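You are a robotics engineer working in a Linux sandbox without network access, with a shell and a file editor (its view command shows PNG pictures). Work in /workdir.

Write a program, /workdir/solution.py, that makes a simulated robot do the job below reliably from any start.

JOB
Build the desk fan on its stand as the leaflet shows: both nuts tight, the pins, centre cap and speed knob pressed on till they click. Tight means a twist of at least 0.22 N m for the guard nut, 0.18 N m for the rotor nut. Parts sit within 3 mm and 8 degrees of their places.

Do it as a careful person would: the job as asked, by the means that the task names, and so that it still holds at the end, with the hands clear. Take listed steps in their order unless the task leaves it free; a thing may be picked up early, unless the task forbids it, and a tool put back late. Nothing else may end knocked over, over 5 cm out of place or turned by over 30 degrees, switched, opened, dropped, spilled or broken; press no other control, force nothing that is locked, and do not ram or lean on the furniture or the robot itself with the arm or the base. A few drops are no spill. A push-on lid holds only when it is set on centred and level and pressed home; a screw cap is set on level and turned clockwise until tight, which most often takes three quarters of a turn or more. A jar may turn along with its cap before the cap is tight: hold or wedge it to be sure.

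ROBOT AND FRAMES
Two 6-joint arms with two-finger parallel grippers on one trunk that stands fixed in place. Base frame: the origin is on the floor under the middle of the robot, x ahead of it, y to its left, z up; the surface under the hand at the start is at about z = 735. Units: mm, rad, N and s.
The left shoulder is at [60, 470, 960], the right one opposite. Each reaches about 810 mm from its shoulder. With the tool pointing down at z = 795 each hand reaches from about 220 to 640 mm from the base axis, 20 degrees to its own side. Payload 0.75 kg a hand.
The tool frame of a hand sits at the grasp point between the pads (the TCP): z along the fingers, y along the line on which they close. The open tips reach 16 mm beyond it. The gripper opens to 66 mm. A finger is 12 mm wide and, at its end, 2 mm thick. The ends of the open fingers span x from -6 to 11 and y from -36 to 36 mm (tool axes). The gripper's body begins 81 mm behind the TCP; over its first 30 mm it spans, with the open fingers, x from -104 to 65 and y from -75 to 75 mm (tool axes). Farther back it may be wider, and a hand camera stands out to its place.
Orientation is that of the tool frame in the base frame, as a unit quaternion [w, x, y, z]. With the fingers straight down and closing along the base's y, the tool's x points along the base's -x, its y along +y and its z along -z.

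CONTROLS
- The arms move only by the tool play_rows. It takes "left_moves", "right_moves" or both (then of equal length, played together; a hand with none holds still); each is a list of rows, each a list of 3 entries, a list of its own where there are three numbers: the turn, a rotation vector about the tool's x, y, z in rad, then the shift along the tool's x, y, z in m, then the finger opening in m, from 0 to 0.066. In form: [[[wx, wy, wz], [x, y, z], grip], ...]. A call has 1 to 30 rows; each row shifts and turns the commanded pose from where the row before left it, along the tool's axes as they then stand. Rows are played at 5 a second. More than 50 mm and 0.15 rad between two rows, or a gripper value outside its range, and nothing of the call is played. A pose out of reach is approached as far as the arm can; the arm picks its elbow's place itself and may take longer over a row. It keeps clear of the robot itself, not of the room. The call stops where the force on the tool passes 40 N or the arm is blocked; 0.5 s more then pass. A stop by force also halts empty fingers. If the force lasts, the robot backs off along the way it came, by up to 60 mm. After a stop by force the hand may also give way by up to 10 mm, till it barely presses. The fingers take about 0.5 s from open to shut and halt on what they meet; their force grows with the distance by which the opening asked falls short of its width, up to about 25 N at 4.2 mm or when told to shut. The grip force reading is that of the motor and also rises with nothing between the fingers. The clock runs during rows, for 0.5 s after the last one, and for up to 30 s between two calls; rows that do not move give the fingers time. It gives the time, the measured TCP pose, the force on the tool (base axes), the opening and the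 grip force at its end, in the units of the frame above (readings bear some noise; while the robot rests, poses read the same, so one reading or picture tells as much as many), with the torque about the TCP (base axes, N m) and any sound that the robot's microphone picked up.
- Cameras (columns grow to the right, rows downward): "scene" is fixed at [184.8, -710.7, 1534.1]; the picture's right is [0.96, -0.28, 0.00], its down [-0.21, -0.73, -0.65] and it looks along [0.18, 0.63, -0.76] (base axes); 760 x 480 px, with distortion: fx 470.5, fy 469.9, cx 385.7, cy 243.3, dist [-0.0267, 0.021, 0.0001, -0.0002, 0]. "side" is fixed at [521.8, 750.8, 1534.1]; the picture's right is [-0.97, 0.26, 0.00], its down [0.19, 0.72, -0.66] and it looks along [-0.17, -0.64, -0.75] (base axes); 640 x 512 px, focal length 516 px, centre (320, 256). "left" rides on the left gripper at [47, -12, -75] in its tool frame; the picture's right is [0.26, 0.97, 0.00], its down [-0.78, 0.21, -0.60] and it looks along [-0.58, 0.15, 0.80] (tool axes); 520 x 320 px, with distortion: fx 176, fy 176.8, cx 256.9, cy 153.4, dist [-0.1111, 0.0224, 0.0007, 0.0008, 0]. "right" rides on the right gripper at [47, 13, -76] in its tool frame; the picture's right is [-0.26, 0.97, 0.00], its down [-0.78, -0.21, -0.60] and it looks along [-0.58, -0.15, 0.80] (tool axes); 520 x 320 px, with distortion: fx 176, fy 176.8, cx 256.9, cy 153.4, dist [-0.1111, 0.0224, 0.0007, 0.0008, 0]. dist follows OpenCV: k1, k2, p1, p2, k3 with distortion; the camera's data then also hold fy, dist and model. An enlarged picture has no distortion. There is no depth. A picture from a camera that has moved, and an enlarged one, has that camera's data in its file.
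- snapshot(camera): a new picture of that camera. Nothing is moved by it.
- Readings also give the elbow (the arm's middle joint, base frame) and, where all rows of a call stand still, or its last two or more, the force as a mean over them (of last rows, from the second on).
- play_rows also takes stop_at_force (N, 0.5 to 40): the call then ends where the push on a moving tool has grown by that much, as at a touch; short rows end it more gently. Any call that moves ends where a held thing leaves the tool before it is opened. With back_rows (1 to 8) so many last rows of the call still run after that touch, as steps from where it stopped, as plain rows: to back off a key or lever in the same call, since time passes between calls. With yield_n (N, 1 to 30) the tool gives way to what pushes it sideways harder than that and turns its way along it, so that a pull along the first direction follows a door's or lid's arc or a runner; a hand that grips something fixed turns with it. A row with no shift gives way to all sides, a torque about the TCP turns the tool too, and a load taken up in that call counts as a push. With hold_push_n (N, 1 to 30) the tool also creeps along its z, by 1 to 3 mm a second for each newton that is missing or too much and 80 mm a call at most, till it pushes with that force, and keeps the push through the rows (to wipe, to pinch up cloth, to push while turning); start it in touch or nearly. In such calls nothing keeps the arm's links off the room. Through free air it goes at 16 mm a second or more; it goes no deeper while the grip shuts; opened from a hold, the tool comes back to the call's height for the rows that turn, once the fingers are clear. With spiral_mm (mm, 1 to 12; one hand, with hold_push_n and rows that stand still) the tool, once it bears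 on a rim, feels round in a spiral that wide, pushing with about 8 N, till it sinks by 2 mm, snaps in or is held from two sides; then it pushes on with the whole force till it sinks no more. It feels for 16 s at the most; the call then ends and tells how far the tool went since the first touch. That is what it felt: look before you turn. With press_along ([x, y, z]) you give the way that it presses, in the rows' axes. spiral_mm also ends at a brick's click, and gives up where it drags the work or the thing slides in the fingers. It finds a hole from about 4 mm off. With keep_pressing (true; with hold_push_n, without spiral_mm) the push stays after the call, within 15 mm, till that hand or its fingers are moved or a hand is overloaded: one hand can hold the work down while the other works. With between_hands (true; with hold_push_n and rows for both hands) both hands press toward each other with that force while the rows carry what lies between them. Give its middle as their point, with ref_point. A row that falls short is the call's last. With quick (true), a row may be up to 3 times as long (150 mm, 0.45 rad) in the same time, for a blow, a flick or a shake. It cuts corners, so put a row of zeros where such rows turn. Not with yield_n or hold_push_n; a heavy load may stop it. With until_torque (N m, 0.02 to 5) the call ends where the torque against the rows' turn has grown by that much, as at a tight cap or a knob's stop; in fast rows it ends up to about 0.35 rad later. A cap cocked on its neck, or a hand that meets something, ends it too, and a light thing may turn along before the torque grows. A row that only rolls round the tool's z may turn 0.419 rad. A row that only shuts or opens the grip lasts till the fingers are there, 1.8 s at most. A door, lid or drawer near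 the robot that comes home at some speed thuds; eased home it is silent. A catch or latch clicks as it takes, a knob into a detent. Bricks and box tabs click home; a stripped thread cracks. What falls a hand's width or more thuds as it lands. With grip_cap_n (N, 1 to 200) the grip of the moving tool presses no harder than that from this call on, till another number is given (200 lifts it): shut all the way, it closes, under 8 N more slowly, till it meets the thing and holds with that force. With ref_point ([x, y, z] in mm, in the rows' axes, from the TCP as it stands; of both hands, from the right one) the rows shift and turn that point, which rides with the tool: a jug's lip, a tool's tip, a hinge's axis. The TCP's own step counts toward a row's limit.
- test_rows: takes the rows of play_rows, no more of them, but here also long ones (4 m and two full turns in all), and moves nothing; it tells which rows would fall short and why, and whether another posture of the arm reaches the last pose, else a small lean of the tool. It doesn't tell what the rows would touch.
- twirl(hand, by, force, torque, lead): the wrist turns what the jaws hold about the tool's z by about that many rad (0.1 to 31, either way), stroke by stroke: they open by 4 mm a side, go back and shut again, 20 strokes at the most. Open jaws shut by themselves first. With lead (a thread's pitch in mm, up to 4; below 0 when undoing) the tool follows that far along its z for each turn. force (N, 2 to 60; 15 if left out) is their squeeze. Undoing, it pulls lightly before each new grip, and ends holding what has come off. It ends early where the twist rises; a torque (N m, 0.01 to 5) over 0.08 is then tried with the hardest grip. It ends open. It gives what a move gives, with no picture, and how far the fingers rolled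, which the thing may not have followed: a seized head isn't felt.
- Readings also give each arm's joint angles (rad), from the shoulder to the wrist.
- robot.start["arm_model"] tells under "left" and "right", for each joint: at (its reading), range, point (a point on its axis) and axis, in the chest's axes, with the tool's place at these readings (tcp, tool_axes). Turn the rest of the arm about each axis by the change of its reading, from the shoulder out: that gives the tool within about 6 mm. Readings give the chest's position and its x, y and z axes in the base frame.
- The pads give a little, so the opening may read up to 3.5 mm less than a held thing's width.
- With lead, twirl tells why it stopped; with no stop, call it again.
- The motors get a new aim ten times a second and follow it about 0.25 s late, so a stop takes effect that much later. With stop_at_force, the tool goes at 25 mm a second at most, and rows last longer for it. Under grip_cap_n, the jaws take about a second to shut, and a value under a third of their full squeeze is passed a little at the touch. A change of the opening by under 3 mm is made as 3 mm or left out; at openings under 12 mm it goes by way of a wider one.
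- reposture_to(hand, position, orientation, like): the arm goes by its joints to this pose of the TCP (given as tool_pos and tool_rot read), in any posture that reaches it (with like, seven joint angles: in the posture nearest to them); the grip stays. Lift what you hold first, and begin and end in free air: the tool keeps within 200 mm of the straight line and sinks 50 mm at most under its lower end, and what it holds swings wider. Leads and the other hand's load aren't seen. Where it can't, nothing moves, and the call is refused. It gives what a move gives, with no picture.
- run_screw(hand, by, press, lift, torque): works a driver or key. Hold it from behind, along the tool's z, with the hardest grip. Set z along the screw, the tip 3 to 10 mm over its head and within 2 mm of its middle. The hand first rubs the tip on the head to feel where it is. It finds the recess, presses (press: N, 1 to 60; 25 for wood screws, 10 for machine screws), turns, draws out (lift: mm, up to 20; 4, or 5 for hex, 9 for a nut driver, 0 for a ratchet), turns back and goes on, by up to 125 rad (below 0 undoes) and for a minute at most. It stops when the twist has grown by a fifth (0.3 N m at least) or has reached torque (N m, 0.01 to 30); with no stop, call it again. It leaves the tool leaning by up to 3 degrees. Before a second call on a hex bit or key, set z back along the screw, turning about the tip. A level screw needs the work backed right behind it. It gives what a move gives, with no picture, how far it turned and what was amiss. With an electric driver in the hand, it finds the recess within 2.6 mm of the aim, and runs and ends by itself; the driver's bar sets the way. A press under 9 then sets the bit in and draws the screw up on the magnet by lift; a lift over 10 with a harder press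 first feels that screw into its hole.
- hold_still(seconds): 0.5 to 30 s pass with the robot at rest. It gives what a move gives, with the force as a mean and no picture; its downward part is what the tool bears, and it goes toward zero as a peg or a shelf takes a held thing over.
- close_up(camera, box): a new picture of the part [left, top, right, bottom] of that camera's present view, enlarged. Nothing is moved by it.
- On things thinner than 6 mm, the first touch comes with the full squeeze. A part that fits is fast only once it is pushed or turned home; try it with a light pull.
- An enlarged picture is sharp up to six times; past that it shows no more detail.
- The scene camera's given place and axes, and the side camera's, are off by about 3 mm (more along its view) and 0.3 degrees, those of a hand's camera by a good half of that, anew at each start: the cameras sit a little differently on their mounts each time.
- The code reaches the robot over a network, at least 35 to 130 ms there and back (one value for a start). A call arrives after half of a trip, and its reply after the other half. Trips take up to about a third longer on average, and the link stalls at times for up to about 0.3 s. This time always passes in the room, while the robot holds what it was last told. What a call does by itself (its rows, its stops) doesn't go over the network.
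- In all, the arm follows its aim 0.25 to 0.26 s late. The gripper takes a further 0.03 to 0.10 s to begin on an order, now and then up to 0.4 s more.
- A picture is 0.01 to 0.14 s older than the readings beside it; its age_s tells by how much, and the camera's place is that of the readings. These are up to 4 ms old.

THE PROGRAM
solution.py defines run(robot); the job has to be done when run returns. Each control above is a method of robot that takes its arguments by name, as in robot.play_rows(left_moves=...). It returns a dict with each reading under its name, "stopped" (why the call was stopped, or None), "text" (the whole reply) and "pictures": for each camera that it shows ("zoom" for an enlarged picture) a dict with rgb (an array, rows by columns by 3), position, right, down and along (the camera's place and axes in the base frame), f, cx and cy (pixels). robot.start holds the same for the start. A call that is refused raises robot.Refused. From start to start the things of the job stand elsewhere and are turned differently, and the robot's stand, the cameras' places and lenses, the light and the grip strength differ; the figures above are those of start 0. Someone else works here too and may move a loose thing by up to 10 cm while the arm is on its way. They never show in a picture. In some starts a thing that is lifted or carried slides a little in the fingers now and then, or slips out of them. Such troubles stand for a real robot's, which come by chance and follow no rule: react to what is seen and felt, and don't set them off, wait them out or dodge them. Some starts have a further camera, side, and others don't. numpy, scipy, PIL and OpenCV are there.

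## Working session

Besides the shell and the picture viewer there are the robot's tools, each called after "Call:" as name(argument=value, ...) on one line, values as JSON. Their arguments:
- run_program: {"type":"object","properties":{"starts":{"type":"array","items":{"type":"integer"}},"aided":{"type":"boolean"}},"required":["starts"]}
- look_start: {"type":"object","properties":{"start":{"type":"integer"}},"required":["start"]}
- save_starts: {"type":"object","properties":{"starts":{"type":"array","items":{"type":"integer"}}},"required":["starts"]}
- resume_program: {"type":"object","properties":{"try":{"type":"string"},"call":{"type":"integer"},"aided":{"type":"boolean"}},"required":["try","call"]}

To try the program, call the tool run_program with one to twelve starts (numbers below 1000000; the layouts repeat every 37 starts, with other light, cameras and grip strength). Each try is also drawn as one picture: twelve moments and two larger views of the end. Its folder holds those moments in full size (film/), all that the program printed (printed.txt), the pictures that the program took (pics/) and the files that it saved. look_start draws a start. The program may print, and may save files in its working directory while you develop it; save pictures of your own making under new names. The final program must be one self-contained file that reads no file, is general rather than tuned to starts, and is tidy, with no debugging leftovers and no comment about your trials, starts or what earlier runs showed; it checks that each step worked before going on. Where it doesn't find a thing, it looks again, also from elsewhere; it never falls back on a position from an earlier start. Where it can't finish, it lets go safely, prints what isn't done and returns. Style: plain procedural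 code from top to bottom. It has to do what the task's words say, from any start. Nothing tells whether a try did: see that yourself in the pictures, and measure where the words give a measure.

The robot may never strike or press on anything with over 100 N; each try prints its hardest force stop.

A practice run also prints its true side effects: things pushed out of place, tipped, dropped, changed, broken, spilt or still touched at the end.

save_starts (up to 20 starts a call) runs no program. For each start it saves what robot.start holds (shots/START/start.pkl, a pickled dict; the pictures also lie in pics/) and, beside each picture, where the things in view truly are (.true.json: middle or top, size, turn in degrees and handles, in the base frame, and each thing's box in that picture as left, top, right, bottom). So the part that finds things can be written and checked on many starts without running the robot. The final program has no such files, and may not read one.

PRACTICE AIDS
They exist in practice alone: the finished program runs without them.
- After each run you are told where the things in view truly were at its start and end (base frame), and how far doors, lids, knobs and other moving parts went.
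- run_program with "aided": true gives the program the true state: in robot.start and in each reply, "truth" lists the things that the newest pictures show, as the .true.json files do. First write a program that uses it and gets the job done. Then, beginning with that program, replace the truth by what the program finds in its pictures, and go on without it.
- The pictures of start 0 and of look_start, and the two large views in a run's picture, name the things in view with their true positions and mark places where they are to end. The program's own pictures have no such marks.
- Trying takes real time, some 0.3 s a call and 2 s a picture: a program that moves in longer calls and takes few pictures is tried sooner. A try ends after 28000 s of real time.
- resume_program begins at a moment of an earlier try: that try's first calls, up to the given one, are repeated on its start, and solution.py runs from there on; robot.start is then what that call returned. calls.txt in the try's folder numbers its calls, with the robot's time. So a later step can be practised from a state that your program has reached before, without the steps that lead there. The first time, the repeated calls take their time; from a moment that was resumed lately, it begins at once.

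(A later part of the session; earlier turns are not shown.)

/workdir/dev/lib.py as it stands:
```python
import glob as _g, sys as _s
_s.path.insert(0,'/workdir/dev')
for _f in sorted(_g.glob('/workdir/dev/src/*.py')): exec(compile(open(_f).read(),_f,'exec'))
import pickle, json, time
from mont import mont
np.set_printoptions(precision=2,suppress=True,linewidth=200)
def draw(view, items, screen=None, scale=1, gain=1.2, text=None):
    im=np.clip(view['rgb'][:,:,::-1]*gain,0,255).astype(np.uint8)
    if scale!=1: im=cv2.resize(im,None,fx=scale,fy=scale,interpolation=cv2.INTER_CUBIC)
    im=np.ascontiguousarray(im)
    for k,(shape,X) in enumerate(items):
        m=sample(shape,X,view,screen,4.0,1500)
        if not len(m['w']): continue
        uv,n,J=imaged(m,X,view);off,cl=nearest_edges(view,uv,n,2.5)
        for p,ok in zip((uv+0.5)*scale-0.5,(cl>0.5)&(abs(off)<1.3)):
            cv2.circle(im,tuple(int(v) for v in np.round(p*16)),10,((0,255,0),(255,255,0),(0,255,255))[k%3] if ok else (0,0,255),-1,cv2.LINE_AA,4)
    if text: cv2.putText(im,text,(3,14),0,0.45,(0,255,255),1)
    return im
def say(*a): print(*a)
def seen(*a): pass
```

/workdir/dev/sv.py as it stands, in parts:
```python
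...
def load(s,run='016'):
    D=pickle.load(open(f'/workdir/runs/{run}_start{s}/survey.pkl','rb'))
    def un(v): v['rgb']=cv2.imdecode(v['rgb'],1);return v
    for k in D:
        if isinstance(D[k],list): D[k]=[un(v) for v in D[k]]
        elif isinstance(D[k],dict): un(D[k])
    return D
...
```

View /workdir/view/leaflet.png

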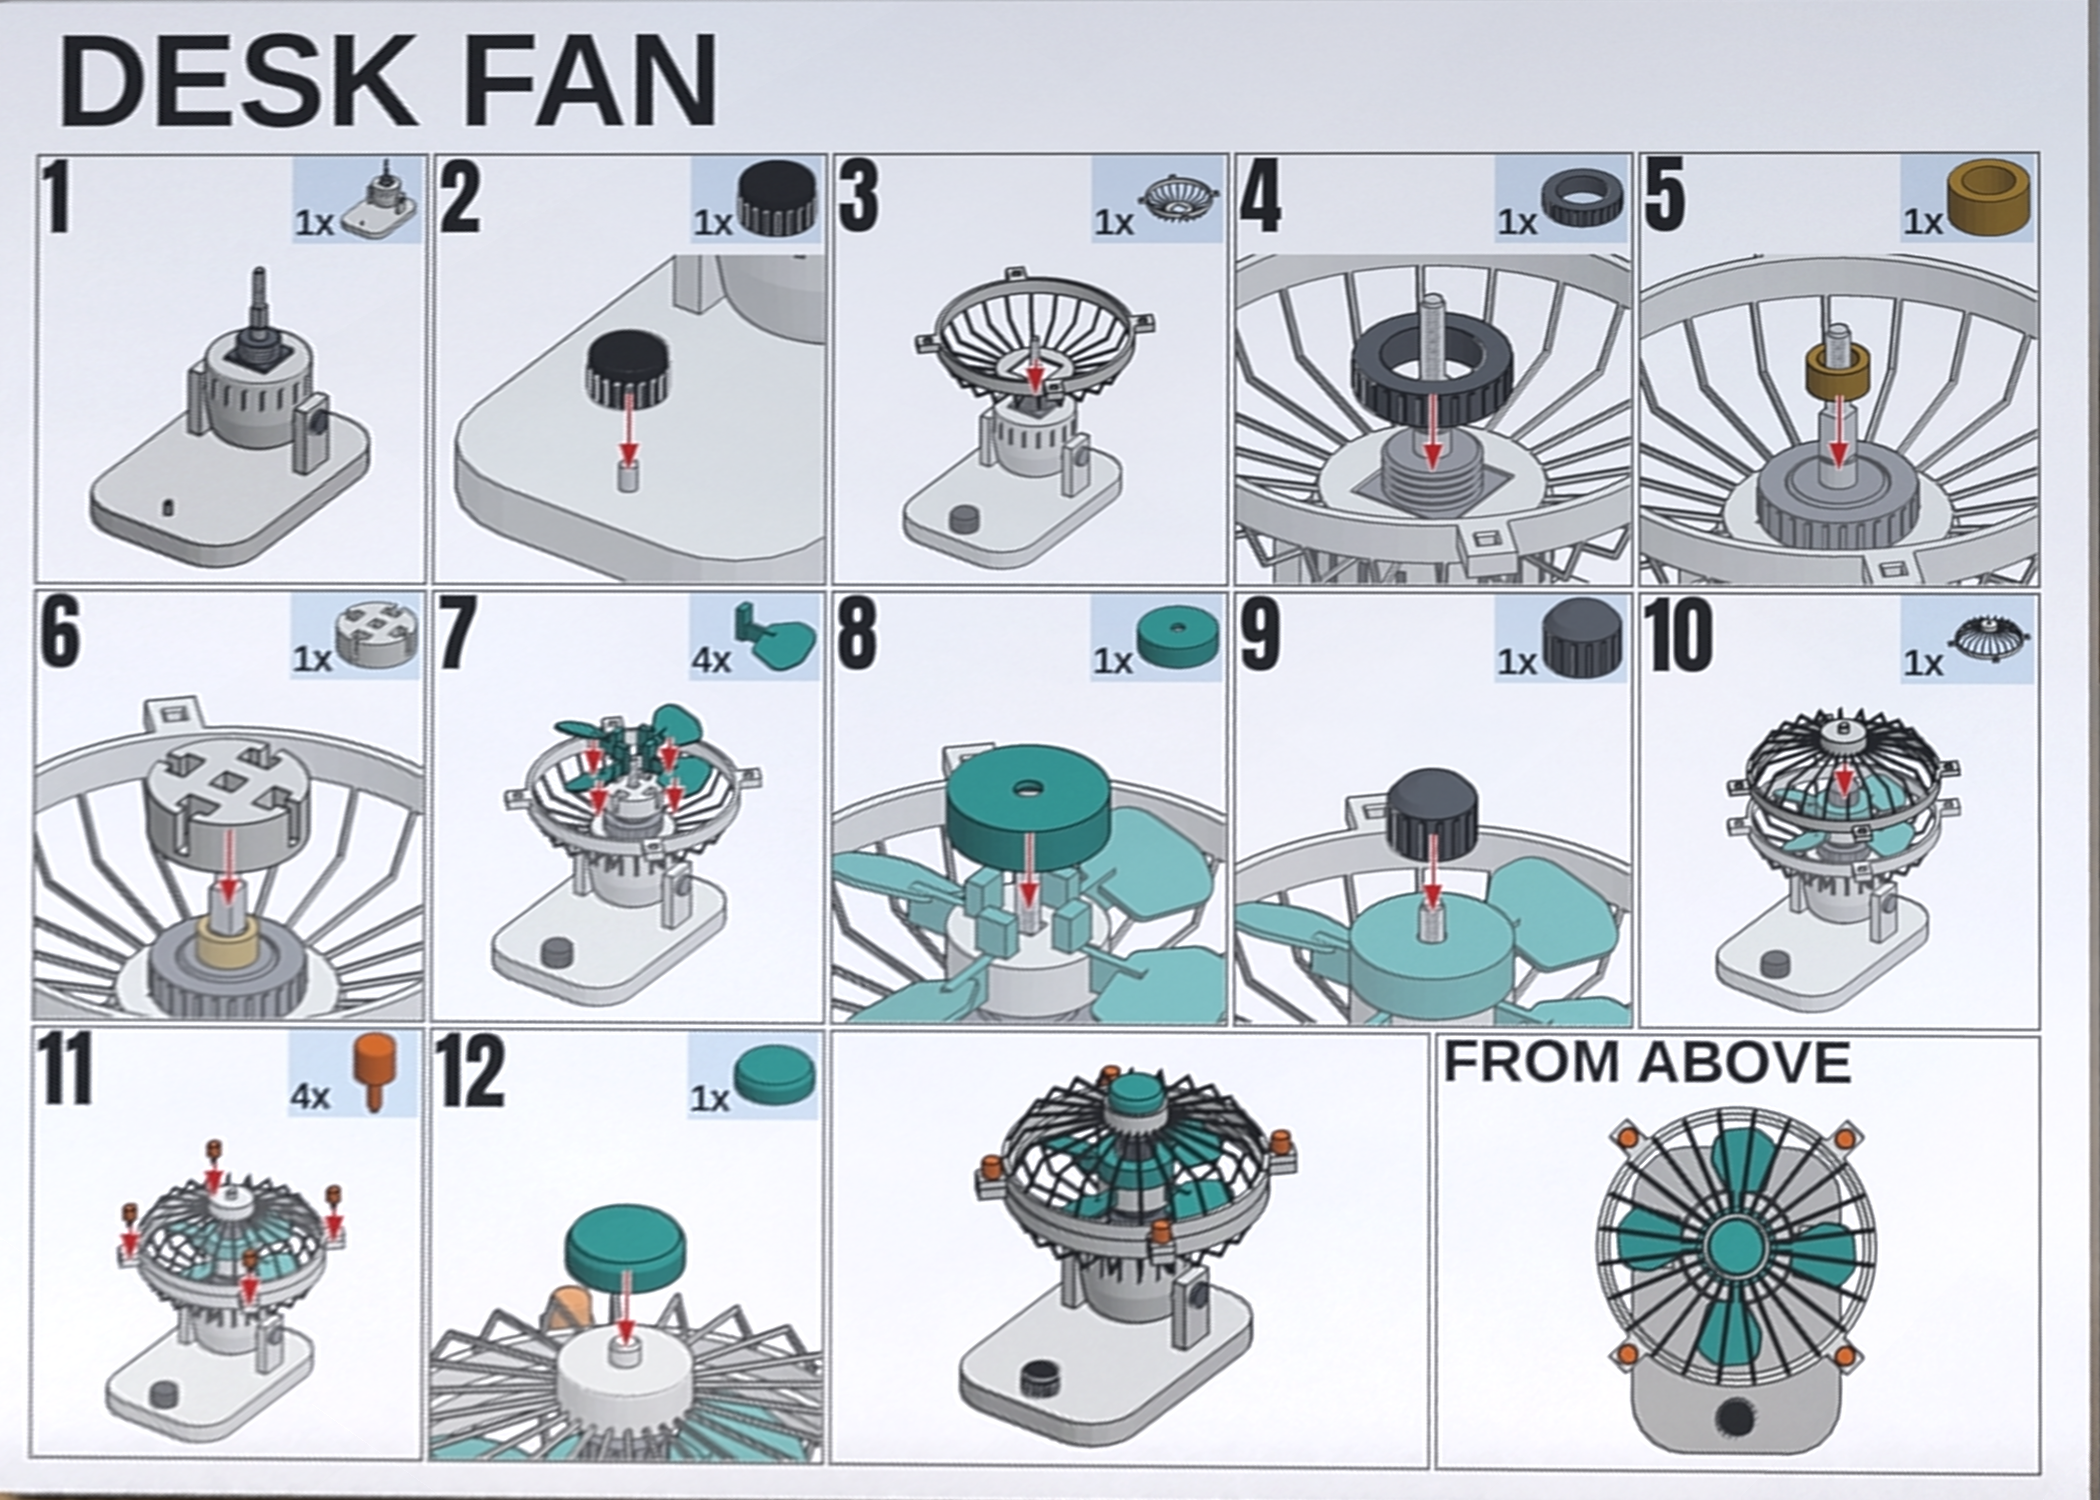

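```bash
cd /workdir; ls runs/020_start0 | grep -v '^v' ; cat dev/body.py | head -40; W=200 RUN=020 dev/G 0 "===== guard nut" 70
```

```text
calls.txt
ck_blade_1.pkl.gz
ck_blade_2.pkl.gz
ck_blade_3.pkl.gz
ck_blade_4.pkl.gz
ck_cover.pkl.gz
ck_front_guard.pkl.gz
ck_guard_nut.pkl.gz
ck_hub.pkl.gz
ck_knob.pkl.gz
ck_rear_guard.pkl.gz
ck_room.pkl.gz
ck_rotor_nut.pkl.gz
ck_spacer.pkl.gz
ck_stand.pkl.gz
ck_survey.pkl.gz
film
film.png
log.txt
pics
printed.txt
solution.py
state.pkl
import sys,os,re;sys.path.insert(0,'/workdir/dev')
from lib import *
from collections import Counter
D=pickle.load(open('/workdir/runs/022_start7/k.pkl','rb'))
OK,BAD,c=[],[],Counter()
for h,P,t in D:
    m=re.search(r"\(row (\d+): ([^;]*);",t)
    if not m: c['ok']+=1;OK+=[(h,T) for T in P[1:]];continue
    k=int(m[1])-1;c[m[2],k>1]+=1
    if k>1:
        OK+=[(h,T) for T in P[1:k]]
        if 'body' in m[2]: BAD.append((h,P[k]))
if __name__=='__main__':
    print(c)
    im=np.full((500,1300,3),255,np.uint8)
    for lst,col in ((OK[::6],(0,200,0)),(BAD,(0,0,255))):
      for h,T in lst:
        b=hand_balls(40);p=apply(T,b[:,:3]);k=np.argmin(p[:,0]-b[:,3]+1.0*np.maximum(p[:,2]-b[:,3]-760,0))
        cv2.circle(im,(int(650+apply(T,TIP)[1]),int(apply(T,TIP)[0])),2,col,-1)
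    cv2.imwrite('view/a.png',im)
    for lst in (OK,BAD):
        r=[]
        for h,T in lst:
            b=hand_balls(40);b[:,:3]=apply(T,b[:,:3]);r.append(room_around(b,obstacles(h,[]),200).min())
        print(np.percentile(r,[0,1,5,25,50,75,90,95,99,100]).round())
 232.8 c243 ===== guard nut
 232.8 c243 PLAN guard nut left cost 0.01 True [294.  -2. 833.] tilt [0. 0.]
 245.2 c253 grip guard nut 49.0 [-1.28 -0.56 -1.11]
 256.4 c271 lined up True guard nut rel [  0.47   0.02 110.99] [   0.4   -0.9 -164.6]
 257.9 c272 pushed tip [294.   -2.  847.9] w 49.0 F [ 2.5 -6.6  8.8] pre [-0.1  1.1 -5.3]
 257.9 c272 guard nut rel [ -0.27   0.27 106.74] [   0.2    0.6 -164.9]
 261.7 c276 stroke 0 2.88 False [0.33, -0.09, 0.02] guard nut rel [ -4.33   3.51 106.69] [-1. -1. 30.]
 266.2 c287 NUT guard nut rel [ -0.19   0.05 106.11] [ 0.1 -0.1 30.7] stand rel [297.31  -6.9  735.14] [ -0.1   0.  161.7]
 270.1 c290 regrip True [-0.37  0.11 -0.01]
 278.0 c292 stroke 1 5.69 False [0.19, 0.08, 0.03] guard nut rel [  2.11  -0.8  105.88] [-0.2  0.1 64.6]
 282.5 c303 NUT guard nut rel [  0.06   0.11 104.81] [ 0.1  0.  64.4] stand rel [296.32  -6.33 735.15] [ -0.1   0.  161.2]
 282.5 c303 regrip True [ 0.29  0.19 -0.17]
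 292.4 c305 stroke 2 5.69 False [0.03, 0.05, 0.04] guard nut rel [  0.44  -1.25 104.55] [-0.1  0.3 98.4]
 296.9 c316 NUT guard nut rel [ -0.05   0.07 103.52] [ 0.2  0.  97.8] stand rel [296.13  -5.43 735.16] [ -0.1   0.  160.3]
 300.1 c318 regrip True [ 0.24  0.58 -0.99]
 307.9 c320 stroke 3 5.68 False [-0.22, -0.27, 0.06] guard nut rel [  0.44   0.48 103.32] [  0.3   0.3 132.3]
 312.4 c331 NUT guard nut rel [ -0.08   0.13 102.29] [  0.2  -0.  131.7] stand rel [295.85  -5.91 735.17] [ -0.1   0.  160.1]
 316.3 c334 regrip True [-0.08 -0.47  0.04]
 324.2 c336 stroke 4 5.69 False [-0.36, -0.11, 0.06] guard nut rel [  0.66  -1.24 102.11] [ -0.2   0.7 165.9]
 328.7 c347 NUT guard nut rel [ -0.21   0.06 101.1 ] [  0.    0.1 165.6] stand rel [295.81  -4.78 735.17] [ -0.1   0.  159.3]
 332.8 c350 regrip True [-0.25  0.69 -0.92]
 340.5 c352 stroke 5 5.69 False [0.35, -0.3, 0.03] guard nut rel [  1.18  -1.37 100.81] [  -0.8   -0.6 -160.5]
 345.1 c363 NUT guard nut rel [ 0.01  0.08 99.74] [  -0.2   -0.1 -160.5] stand rel [295.5   -3.81 735.18] [ -0.1   0.  158.6]
 349.1 c366 regrip True [ 0.05  0.7  -0.68]
 356.8 c368 stroke 6 5.68 False [-0.09, 0.42, 0.05] guard nut rel [-0.92 -1.69 98.9 ] [  -0.6   -0.4 -125.7]
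 361.3 c379 NUT guard nut rel [-0.28 -0.03 98.54] [  -0.2   -0.2 -125.8] stand rel [296.85  -2.84 735.18] [ -0.1   0.  156.6]
 366.2 c383 regrip False [-0.09  0.93 -2.17]
 371.7 c385   < play_rows stopped in row 14 (left hand): the torque grew by the amount asked; the commanded pose is now the measured one ['stops so far: 1, the hardest at 40 N', 'stopped in row 14 (le
 371.7 c385 stroke 7 2.43 True [0.26, 0.15, -0.11] guard nut rel [-1.21  2.37 98.7 ] [-0.8 -0.7 95. ]
 372.7 c386   more 0.01 [-0.02, 0.05, 0.11]
 373.6 c387   more 0.038 [-0.14, 0.01, 0.14]
 374.6 c388   more 0.028 [-0.19, 0.12, 0.18]
 375.5 c389   more 0.034 [-0.21, 0.08, 0.28]
 376.5 c390   more 0.039 [-0.17, 0.01, 0.36]
 379.6 c401 NUT guard nut rel [-0.4   0.22 98.29] [-0.  -0.2 85.1] stand rel [298.56  -6.5  735.18] [ -0.1   0.  152.8]
 384.9 c416 DONE guard nut rel [-0.4   0.14 98.27] [ 0.2 -0.  85. ]
 384.9 c419 ===== spacer
 384.9 c419 PLAN spacer left cost 0.83 True [298.  -7. 845.] tilt [0. 0.]
 397.4 c428 grip spacer 18.2 [-0.41  0.74 -0.49]
 408.3 c447 lined up True spacer rel [  0.12   0.02 168.34] [ -0.3  -0.1 119.6]
 409.9 c448 pushed tip [299.4  -6.9 904.1] w 18.2 F [  4.6 -10.1   1.3] pre [0.  1.1 2.3]
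 409.9 c448 spacer rel [ -0.63   0.46 165.06] [  0.2  -0.2 120.4]
 416.9 c452   < play_rows stopped in row 5 (left hand): it sank and bears again, or is held from two sides; the commanded pose is now the measured one ['the left tool went since the first touch: [-1.1
 416.9 c452 spiral tip [299.3  -7.4 849.6] w 17.6 F [-2.1  3.5  0.5] pre [0. 0. 0.]
 416.9 c452 spacer rel [ -0.79   1.07 110.53] [  2.5  -0.5 120.2]
 422.6 c460 lined up True spacer rel [  0.39   0.41 138.78] [ -0.4  -0.2 120. ]
 424.3 c461 pushed tip [298.2  -5.9 870.1] w 17.6 F [ 0.3 -2.2  2.8] pre [-0.1  1.7 -9.5]
 424.3 c461 spacer rel [  0.85  -0.08 131.37] [  0.1  -0.  119.8]
 426.8 c462 down tip [299.2  -6.8 849.1] w 17.6 F [0.3 0.4 8.7] pre [ -1.2   3.5 -14.1]
 426.8 c462 spacer rel [ -0.48   0.31 110.29] [  0.6  -0.1 120. ]
 429.9 c474 DONE spacer rel [ -0.66   0.46 110.87] [  0.2  -0.1 120.6]
 429.9 c477 ===== hub
 429.9 c477 PLAN hub left cost 0.11 True [298.  -6. 855.] tilt [0. 0.]
 440.5 c484 grip hub 50.9 [-1.48  1.04 -0.24]
 450.8 c503 lined up True hub rel [  0.12   0.07 169.84] [  0.1  -0.4 -89.8]
 452.6 c504 pushed tip [299.5  -6.9 906.1] w 50.9 F [  7.9 -15.2   0.9] pre [-0.3  0.8  4.3]
 452.6 c504 hub rel [ -0.55  -0.12 163.07] [  0.1  -0.  -89.9]
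 458.0 c512 lined up True hub rel [  0.13  -0.28 138.16] [ -0.   -0.1 -90.2]
 459.6 c513 pushed tip [298.8  -6.8 872.4] w 50.9 F [ 1.8 -1.6  3.5] pre [ -2.1   1.9 -10.1]
 459.6 c513 hub rel [  0.12   0.1  129.4 ] [ -0.   -0.1 -90.2]
 461.1 c514 down tip [298.7  -7.  864. ] w 50.9 F [ 2.3 -6.  12.9] pre [ -1.7   2.5 -14.6]
 461.1 c514 hub rel [  0.19   0.36 120.93] [  0.1   0.1 -89.8]
 464.4 c526 DONE hub rel [ -0.01  -0.23 120.89] [  0.1   0.1 -89.7]
 464.4 c529 ===== blade 1
 464.4 c529 PLAN blade 1 right cost 0.66 True [306.   9. 860.] tilt [15. 15.]
 472.7 c532 TROUBLE the blade 1 is not where it was
 483.9 c553 GONE ['blade 1']
 483.9 c563 MISSING []
 483.9 c563 PLAN blade 1 right cost 3.96 True [283.   2. 860.] tilt [47. 47.]
 499.7 c571 grip blade 1 10.4 [ 0.56  0.07 -0.17]
```

```bash
cd /workdir; cat runs/020_start*/log.txt | grep "  < " | sed 's/^[^<]*< //; s/[0-9.-]\+/N/g' | sort | uniq -c | sort -rn | cut -c1-520 | head -20; grep -n CHECKPOINT runs/020_start0/log.txt; cat dev/exp/e11.py | head -30
```

```text
    474 play_rows None ['stops so far: N, the hardest at N N']
     24 play_rows None ["right hand out of reach, approached as far as the arm can: row N (row N: the arm would meet the robot's body; short by N mm and N rad)", 'stops so far: N, the hardest at N N']
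      2 play_rows stopped in row N (right hand): it sank and bears again, or is held from two sides; the commanded pose is now the measured one ['the right tool went since the first touch: [N, N, N]', 'stopped in row N (right hand): it sank and bears again, or is held from two sides; the commanded pose is now the measured one']
      2 play_rows stopped in row N (left hand): the torque grew by the amount asked; the commanded pose is now the measured one ['stops so far: N, the hardest at N N', 'stopped in row N (left hand): the torque grew by the amount asked; the commanded pose is now the measured one']
      2 play_rows stopped in row N (left hand): the torque grew by the amount asked; the commanded pose is now the measured one ['stopped in row N (left hand): the torque grew by the amount asked; the commanded pose is now the measured one']
      1 play_rows stopped in row N (right hand): the force on the tool passed its limit at N N (the readings are from after the stop); the commanded pose is now the measured one ['stops so far: N, the hardest at N N', 'stopped in row N (right hand): the force on the tool passed its limit at N N (the readings are from after the stop); the commanded pose is now the measured one']
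      1 play_rows stopped in row N (right hand): the arm was blocked (arm near the robot's body); the commanded pose is now the measured one ['stops so far: N, the hardest at N N', "stopped in row N (right hand): the arm was blocked (arm near the robot's body); the commanded pose is now the measured one"]
      1 play_rows stopped in row N (right hand): it sank and bears again, or is held from two sides; the commanded pose is now the measured one ['the right tool went since the first touch: [N, N, N]', 'stops so far: N, the hardest at N N', 'stopped in row N (right hand): it sank and bears again, or is held from two sides; the commanded pose is now the measured one']
      1 play_rows stopped in row N (right hand): it sank and bears again, or is held from two sides; the commanded pose is now the measured one ['the right tool went since the first touch: [N, N, N]', 'heard: snap', 'stopped in row N (right hand): it sank and bears again, or is held from two sides; the commanded pose is now the measured one']
      1 play_rows stopped in row N (left hand): the force on the tool passed its limit at N N (the readings are from after the stop); the commanded pose is now the measured one ['stops so far: N, the hardest at N N', 'stopped in row N (left hand): the force on the tool passed its limit at N N (the readings are from after the stop); the commanded pose is now the measured one']
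      1 play_rows stopped in row N (left hand): it sank and bears again, or is held from two sides; the commanded pose is now the measured one ['the left tool went since the first touch: [N, N, N]', 'stops so far: N, the hardest at N N', 'stopped in row N (left hand): it sank and bears again, or is held from two sides; the commanded pose is now the measured one']
      1 play_rows stopped in row N (left hand): it sank and bears again, or is held from two sides; the commanded pose is now the measured one ['the left tool went since the first touch: [N, N, N]', 'stopped in row N (left hand): it sank and bears again, or is held from two sides; the commanded pose is now the measured one']
      1 play_rows stopped in row N (left hand): it sank and bears again, or is held from two sides; the commanded pose is now the measured one ['the left tool went since the first touch: [N, N, N]', 'heard: snap', 'stops so far: N, the hardest at N N', 'stopped in row N (left hand): it sank and bears again, or is held from two sides; the commanded pose is now the measured one']
      1 play_rows None ['the left tool went since the first touch: [N, N, N]']
      1 play_rows None ['right hand out of reach, approached as far as the arm can: row N (row N: the arm is stretched; short by N mm and N rad)']
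      1 play_rows None ["left hand out of reach, approached as far as the arm can: row N (row N: the arm can't take that pose from this posture; short by N mm and N rad)"]
50:  34.0 c66 CHECKPOINT survey real 68
121: 147.0 c148 CHECKPOINT stand real 192
173: 177.1 c188 CHECKPOINT knob real 233
193: 199.5 c204 CHECKPOINT room real 254
242: 232.8 c243 CHECKPOINT rear guard real 298
462: 384.9 c419 CHECKPOINT guard nut real 499
535: 429.9 c477 CHECKPOINT spacer real 553
600: 464.4 c529 CHECKPOINT hub real 598
691: 521.6 c613 CHECKPOINT blade 1 real 677
747: 554.2 c659 CHECKPOINT blade 2 real 730
809: 596.5 c711 CHECKPOINT blade 3 real 793
873: 634.3 c763 CHECKPOINT blade 4 real 861
941: 673.4 c818 CHECKPOINT cover real 924
1154: 828.5 c990 CHECKPOINT rotor nut real 1231
1209: 867.6 c1035 CHECKPOINT front guard real 1287
def main(robot):
    begin(robot);D=[];rnd=np.random.default_rng(1)
    for h,p,tilt in (('right',(310,-105),0),('left',(400,370),0)):
        a=ARMS[h];park(other_hand(h));T=pointing((*p,735+16+30),azimuth(h,(*p,0)),tilt*DEG);travel(h,raised(T,100),0);slide_to(h,T)
        def rec(r,tag): D.append(dict(h=h,tag=tag,q=a['q'].copy(),aim=a['aim'].copy(),W=np.r_[r[h+'_force'],r[h+'_torque']]))
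        for k in range(25): rec(send(h,[a['aim']+rnd.standard_normal(6)*0.006]*(1+k%3)),'free')
        for k in range(5): rec(send(h,[a['aim']]*2),'still')
        rebase(h);slide_to(h,raised(T,-15));r=push_to(h,raised(T,-45));base=a['aim'].copy();rec(r,'first')
        for k in range(30): rec(send(h,[base+rnd.standard_normal(6)*[0.008,0.012,0.012,0.03,0.02,0.02]]*2),'touch')
        slide_to(h,raised(T,-20));rebase(h)
        for f in (5,12,20):
            r=JOB.robot.play_rows(**{h+'_moves':[[[0,0,0],[0,0,0],0]]*10},hold_push_n=f);take_readings(r);rec(r,'push%d'%f);state(h,'push')
            r=send(h,[a['aim']]*3);rec(r,'after');state(h,'after');r=send(h,[a['aim']]*3);state(h,'after')
            resync=a.update(aim=a['q']+SAG,side=np.zeros(6));slide_to(h,raised(T,-10));slide_to(h,raised(T,-20))
        slide_to(h,raised(T,100))
    pickle.dump(D,open('k.pkl','wb'))
```

```bash
cd /workdir; RUN=020 dev/V 0 3 520 586 587 588; cat runs/020_start9/printed.txt | head; python - <<'E'
import json
print(json.dumps(json.load(open('/workdir/shots/0/pics/000_scene.true.json')))[:1500])
E
```

```text
<run_path>.Trouble: no clear way for the right arm
{"time_s": 0.0, "things": [{"name": "fan stand", "centre": [450.0, 25.0, 818.0], "size": [136.0, 200.0, 167.0], "yaw": -94.0, "tilt": 0, "foot_top_z": [735.0, 902.0], "box": [364, 155, 454, 238]}, {"name": "rear guard", "centre": [512.0, 266.0, 757.0], "size": [182.0, 182.0, 45.0], "yaw": -5.0, "tilt": 0, "foot_top_z": [735.0, 779.0], "box": [376, 114, 441, 164]}, {"name": "brass spacer", "centre": [333.0, 172.0, 740.0], "size": [20.0, 20.0, 10.0], "yaw": -119.0, "tilt": 0, "foot_top_z": [735.0, 745.0], "box": [342, 178, 350, 186]}, {"name": "rotor hub", "centre": [255.0, 195.0, 744.0], "size": [52.0, 52.0, 18.0], "yaw": -121.0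, "tilt": 0, "foot_top_z": [735.0, 753.0], "box": [309, 171, 325, 190]}, {"name": "fan blade", "centre": [299.0, -197.0, 748.0], "size": [64.0, 42.0, 26.0], "yaw": 170.0, "tilt": 0, "foot_top_z": [735.0, 761.0], "box": [354, 294, 387, 308]}, {"name": "fan blade", "centre": [242.0, -32.0, 748.0], "size": [64.0, 42.0, 26.0], "yaw": 174.0, "tilt": 0, "foot_top_z": [735.0, 761.0], "box": [312, 240, 341, 253]}, {"name": "fan blade", "centre": [267.0, -298.0, 748.0], "size": [64.0, 42.0, 26.0], "yaw": 94.0, "tilt": 0, "foot_top_z": [735.0, 761.0], "box": [354, 334, 376, 367]}, {"name": "fan blade", "centre": [345.0, -300.0, 748.0], "size": [64.0, 42.0, 26.0], "yaw": -135.0, "tilt": 0, "foot_top_z": [735.0, 761.0], "box": [393, 322, 421, 354]}, {"name": "hub cover", "centre": [338.0, 239.0, 742.0], "size": [52.0, 52.0, 15.0], "yaw": 80.0, "tilt": 0, "foot_top_
```

View /workdir/view/a.png

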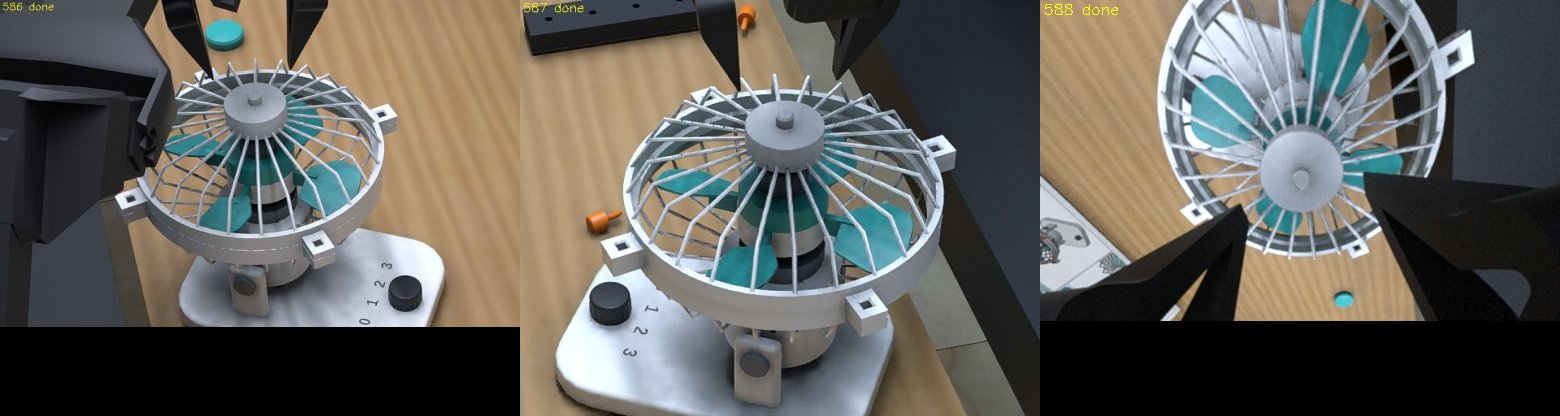

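```bash
cd /workdir; W=200 RUN=020 dev/G 0 "===== front guard" 14; sed -n 1185,1209p runs/020_start0/log.txt | cut -c1-150
```

```text
 828.5 c990 ===== front guard
 828.5 c990 PLAN front guard right cost 0.06 True [301.  -1. 870.] tilt [0. 0.]
 847.2 c1000 grip front guard 42.1 [-0.79 -0.19 -0.02]
 861.6 c1021 lined up True front guard rel [ -0.61  -0.14 141.24] [ -0.3  -0.3 -92. ]
 863.2 c1022 pushed tip [301.    0.3 925.8] w 42.1 F [0.1 0.4 1.5] pre [ -0.7  -1.  -12.1]
 863.2 c1022 front guard rel [  0.41  -1.13 137.1 ] [ -0.1  -0.6 -92. ]
 864.3 c1023 down tip [300.9   0.1 923.4] w 42.1 F [2.4 5.  5.9] pre [ -1.1  -1.2 -10.8]
 864.3 c1023 front guard rel [  0.42  -0.75 134.67] [  0.1  -0.4 -92. ]
 867.6 c1032 DONE front guard rel [  0.42  -0.49 134.3 ] [  0.    0.1 -92.1]
 867.6 c1035 ===== pin 1
 867.6 c1035 PLAN pin 1 right cost 6.19 False [ 375. -315.  741.] tilt [0. 0.]
 874.7 c1036   < play_rows None ["right hand out of reach, approached as far as the arm can: row 13 (row 13: the arm would meet the robot's body; short by 13.0 mm and 0.017 rad)", 'stops so far: 1, th
 876.4 c1038   < play_rows None ["right hand out of reach, approached as far as the arm can: row 5 (row 5: the arm would meet the robot's body; short by 5.0 mm and 0.0 rad)", 'stops so far: 1, the har
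 877.3 c1040   < play_rows None ["right hand out of reach, approached as far as the arm can: row 1 (row 1: the arm would meet the robot's body; short by 6.0 mm and 0.0 rad)", 'stops so far: 1, the har
 859.2 c1018   < play_rows None ['stops so far: 1, the hardest at 40 N']
 860.0 c1019   < play_rows None ['stops so far: 1, the hardest at 40 N']
 860.8 c1020   < play_rows None ['stops so far: 1, the hardest at 40 N']
 861.6 c1021   < play_rows None ['stops so far: 1, the hardest at 40 N']
 861.6 c1021 lined up True front guard rel [ -0.61  -0.14 141.24] [ -0.3  -0.3 -92. ]
 863.2 c1022   < play_rows None ['stops so far: 1, the hardest at 40 N']
 863.2 c1022 pushed tip [301.    0.3 925.8] w 42.1 F [0.1 0.4 1.5] pre [ -0.7  -1.  -12.1]
 863.2 c1022 front guard rel [  0.41  -1.13 137.1 ] [ -0.1  -0.6 -92. ]
 864.3 c1023   < play_rows None ['stops so far: 1, the hardest at 40 N']
 864.3 c1023 down tip [300.9   0.1 923.4] w 42.1 F [2.4 5.  5.9] pre [ -1.1  -1.2 -10.8]
 864.3 c1023 front guard rel [  0.42  -0.75 134.67] [  0.1  -0.4 -92. ]
 865.1 c1024   < play_rows None ['stops so far: 1, the hardest at 40 N']
 866.4 c1025   < play_rows None ['stops so far: 1, the hardest at 40 N']
 867.6 c1026   < play_rows None ['stops so far: 1, the hardest at 40 N']
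 867.6 c1027   see 580 scene stand m0.36 n262 s12 BAD [ 1.  -3.2 -1.4] [ 0.1 -0.1 -0.3]
 867.6 c1028   see 581 scene front guard m0.87 n620 s0  [ 0.6 -0.5 -0.8] [-0.6 -0.3 -0. ]
 867.6 c1029   see 582 side stand m0.22 n237 s8 BAD [ 0.8 -4.8 -2.1] [ 0.   0.  -0.2]
 867.6 c1030   see 583 side front guard m0.86 n652 s0  [0.2 0.6 0.5] [-0.  0. -0.]
 867.6 c1031   see 584 right stand m0.32 n92 s0 BAD [ 0.3  0.3 -0.2] [ 0.   0.  -0.1]
 867.6 c1032   see 585 right front guard m0.82 n621 s1  [-0.  -0.5 -0.4] [-0.   0.  -0.1]
 867.6 c1032 DONE front guard rel [  0.42  -0.49 134.3 ] [  0.    0.1 -92.1]
 867.6 c1033   photo 586 scene done
 867.6 c1034   photo 587 side done
 867.6 c1035   photo 588 right done
 867.6 c1035 CHECKPOINT front guard real 1287
```

```bash
cd /workdir; for s in 0 7 9; do W=210 RUN=020 dev/G $s "===== knob" 13; done; W=160 RUN=020 dev/G 0 "===== blade 2" 45 | grep -v "^ *[0-9.]* c[0-9]* *<"
```

```text
 147.0 c148 ===== knob
 147.0 c148 PLAN knob left cost 1.09 True [327. 111. 755.] tilt [15. 15.]
 157.0 c156 grip knob 24.7 [0.08 0.36 0.6 ]
 164.9 c170 lined up True knob rel [   0.31 -112.16   30.43] [   0.3   -0.2 -134.6]
 166.5 c171 pushed tip [327.7 108.6 770.1] w 24.7 F [-1.8  2.1 14.2] pre [ -4.5   5.  -12.7]
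 166.5 c171 knob rel [  -2.05 -109.57   28.44] [  -0.3    1.  -134.4]
 171.3 c175   < play_rows stopped in row 5 (left hand): it sank and bears again, or is held from two sides; the commanded pose is now the measured one ['the left tool went since the first touch: [0.1, -0.3, -9.
 171.3 c175 spiral tip [327.8 108.2 760.7] w 24.7 F [-2.   2.4  3.4] pre [0. 0. 0.]
 171.3 c175 knob rel [  -2.3  -109.15   18.96] [  -0.6    1.7 -134.8]
 173.8 c176 pressed tip [332.1 102.5 759.6] w 24.7 F [-7.7 12.6 28. ] pre [0. 0. 0.]
 173.8 c176 knob rel [  -8.28 -104.93   17.87] [  -1.8    3.7 -134.5]
 177.1 c185 DONE knob rel [  -3.3  -106.59   14.33] [  -3.9   -0.6 -134.4]
 177.1 c188 ===== room
 110.3 c112 ===== knob
 110.3 c112 PLAN knob right cost 0.13 True [ 338. -196.  755.] tilt [0. 0.]
 121.2 c122 grip knob 25.0 [-1.75  0.66  2.6 ]
 134.4 c140 lined up True knob rel [  -0.1  -111.54   31.24] [ -0.3   0.2 -14.9]
 136.2 c141 pushed tip [ 338.8 -196.1  764.9] w 25.0 F [-0.4  0.6 13.8] pre [ -5.   -5.5 -11.3]
 136.2 c141 knob rel [   1.86 -110.75   27.5 ] [  0.2  -0.1 -14.9]
 139.1 c145   < play_rows stopped in row 5 (right hand): it sank and bears again, or is held from two sides; the commanded pose is now the measured one ['the right tool went since the first touch: [-0.7, -0.4, 
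 139.1 c145 spiral tip [ 338.1 -196.2  755.2] w 24.7 F [-2.3 -1.6  2.3] pre [0. 0. 0.]
 139.1 c145 knob rel [   1.2  -110.98   17.73] [  0.2  -0.1 -14.8]
 140.6 c146   < play_rows stopped in row 5 (right hand): the force on the tool passed its limit at 42 N (the readings are from after the stop); the commanded pose is now the measured one ['stops so far: 1, the 
 140.6 c146 pressed tip [ 340.1 -194.3  754.9] w 24.5 F [-2.3 -1.   1.6] pre [0. 0. 0.]
 140.6 c146 knob rel [   2.83 -108.72   17.49] [  0.8  -0.5 -14.7]
 143.9 c155 DONE knob rel [   0.19 -111.68   19.49] [ -0.8   0.1 -15.2]
 138.8 c136 ===== knob
 138.8 c136 PLAN knob left cost 1.04 True [371. -66. 755.] tilt [15. 15.]
 147.7 c142 grip knob 25.0 [-0.14  0.26  0.98]
 162.8 c161 lined up False knob rel [  -0.97 -112.93   32.52] [  0.5   0.8 -90. ]
 164.5 c162 pushed tip [372.3 -70.6 769.9] w 25.0 F [  5.5 -10.7   7.1] pre [-0.1  4.9 -3.9]
 164.5 c162 knob rel [   1.07 -116.78   29.02] [ -0.2  -1.  -90.3]
 171.6 c166   < play_rows stopped in row 5 (left hand): it sank and bears again, or is held from two sides; the commanded pose is now the measured one ['the left tool went since the first touch: [4.1, -7.5, -12
 171.6 c166 spiral tip [377.2 -79.  756.8] w 23.3 F [-0.1  1.4  1.7] pre [0. 0. 0.]
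 171.6 c166 knob rel [   6.06 -125.48   15.91] [ -0.4  -4.8 -90.6]
 174.2 c167 pressed tip [384.4 -90.  757.3] w 23.3 F [-7.9 13.2 25.2] pre [0. 0. 0.]
 174.2 c167 knob rel [  13.33 -136.91   16.47] [ -1.1  -8.3 -90.8]
 176.7 c169   < play_rows None ["left hand out of reach, approached as far as the arm can: row 1 (row 1: the arm can't take that pose from this posture; short by 0.0 mm and 0.052 rad)"]
 177.9 c176 DONE knob rel [  11.49 -136.87   16.48] [ -1.1  -7.9 -91. ]
 521.6 c613 ===== blade 2
 521.6 c613 PLAN blade 2 right cost 0.85 True [314. -14. 860.] tilt [0. 0.]
 533.1 c619 grip blade 2 10.4 [-2.03  0.12  0.5 ]
 547.4 c642 lined up True blade 2 rel [-17.3   -0.53 142.04] [  -2.     1.5 -179.9]
 549.1 c643 pushed tip [314.2 -12.7 889.3] w 10.4 F [3.8 7.9 7.7] pre [-0.1 -1.3  1.5]
 549.1 c643 blade 2 rel [-17.27  -1.54 136.61] [  -2.    -0.2 -179.8]
 550.9 c644 down tip [314.3 -12.9 877.1] w 10.4 F [-0.2  1.  13.5] pre [-0.9 -2.8 -9.2]
 550.9 c644 blade 2 rel [-17.35  -1.25 124.45] [  -1.6    0.7 -179.5]
 554.2 c656 DONE blade 2 rel [-16.88  -0.77 125.35] [   2.9   -1.8 -179.5]
 554.2 c659 ===== blade 3
 554.2 c659 PLAN blade 3 left cost 0.72 True [307.   9. 860.] tilt [15. 15.]
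 571.9 c668 grip blade 3 10.4 [-0.78  0.21  0.74]
 590.1 c694 lined up True blade 3 rel [ -0.44 -17.46 141.13] [  0.1   0.6 -89.9]
 591.9 c695 pushed tip [306.3   9.6 882.9] w 10.4 F [ 1.2 -1.5  3.2] pre [-0.7 -0.  -6.5]
 591.9 c695 blade 3 rel [  2.41 -18.45 129.13] [  0.2  -0.2 -89.7]
 593.2 c696 down tip [306.5   8.9 878.5] w 10.4 F [ 1.6  0.2 13. ] pre [ -1.3   0.4 -12.5]
 593.2 c696 blade 3 rel [  1.68 -17.89 124.71] [  0.1   0.4 -89.6]
 596.5 c708 DONE blade 3 rel [ -0.   -16.48 125.33] [  1.8   1.4 -89.9]
 596.5 c711 ===== blade 4
 596.5 c711 PLAN blade 4 right cost 1.58 True [291. -21. 860.] tilt [15. 15.]
 609.2 c718 grip blade 4 10.3 [0.84 0.48 0.63]
 622.8 c742 lined up True blade 4 rel [ -0.16  16.85 141.25] [ 0.9 -0.2 90.2]
 624.5 c743 pushed tip [291.4 -20.7 891.9] w 10.3 F [-0.5 -1.1 13.5] pre [ -1.3  -2.7 -12.6]
 624.5 c743 blade 4 rel [ -0.23  15.34 138.21] [ 0.3  0.5 90. ]
 629.7 c747 spiral tip [292.4 -16.1 878.5] w 10.3 F [ 0.6 -0.6  3.6] pre [0. 0. 0.]
 629.7 c747 blade 4 rel [  0.98  10.79 124.79] [ 0.1  0.7 89.7]
 631.0 c748 down tip [291.6 -18.5 878.8] w 10.3 F [ 5.  11.2 -2. ] pre [-0.5 -4.3  3. ]
 631.0 c748 blade 4 rel [  0.62  13.21 125.09] [ 0.   0.7 90.3]
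 634.3 c760 DONE blade 4 rel [ -1.08  16.67 125.3 ] [-1.3  1.7 90.9]
 634.3 c763 ===== cover
 634.3 c763 PLAN cover left cost 0.02 True [300.  -2. 873.] tilt [0. 0.]
 648.6 c772 grip cover 51.5 [-1.3   0.17  0.69]
 662.3 c795 lined up False cover rel [ -0.51   0.03 170.95] [   0.2   -0.1 -165. ]
 664.0 c796 pushed tip [300.1  -2.6 904.5] w 51.5 F [-4.3  7.9 -3.9] pre [-1.1  0.1  1.4]
 664.0 c796 cover rel [  0.08   0.2  162.7 ] [  -0.1    0.1 -165.1]
 666.4 c801 lined up True cover rel [  0.05   0.45 157.08] [   0.6   -0.4 -164.6]
 668.1 c802 pushed tip [300.5  -3.1 892.6] w 51.5 F [  7.3 -12.9   4.1] pre [-0.5  0.8  2.9]
 668.1 c802 cover rel [ -0.52   0.41 150.86] [  -0.3    0.2 -164.9]
 670.1 c803 down tip [300.7  -3.8 880.6] w 51.5 F [ 0.9 -1.2 10.5] pre [ -1.4   3.1 -13. ]
 670.1 c803 cover rel [ -1.     1.   138.81] [  -0.5    0.3 -164.9]
 673.4 c815 DONE cover rel [ -0.74   0.61 139.32] [   0.2   -0.1 -165.7]
 673.4 c818 ===== rotor nut
 673.4 c818 PLAN rotor nut left cost 0.01 True [300.  -2. 888.] tilt [0. 0.]
 685.6 c824 grip rotor nut 26.8 [-1.22  0.34  0.53]
```

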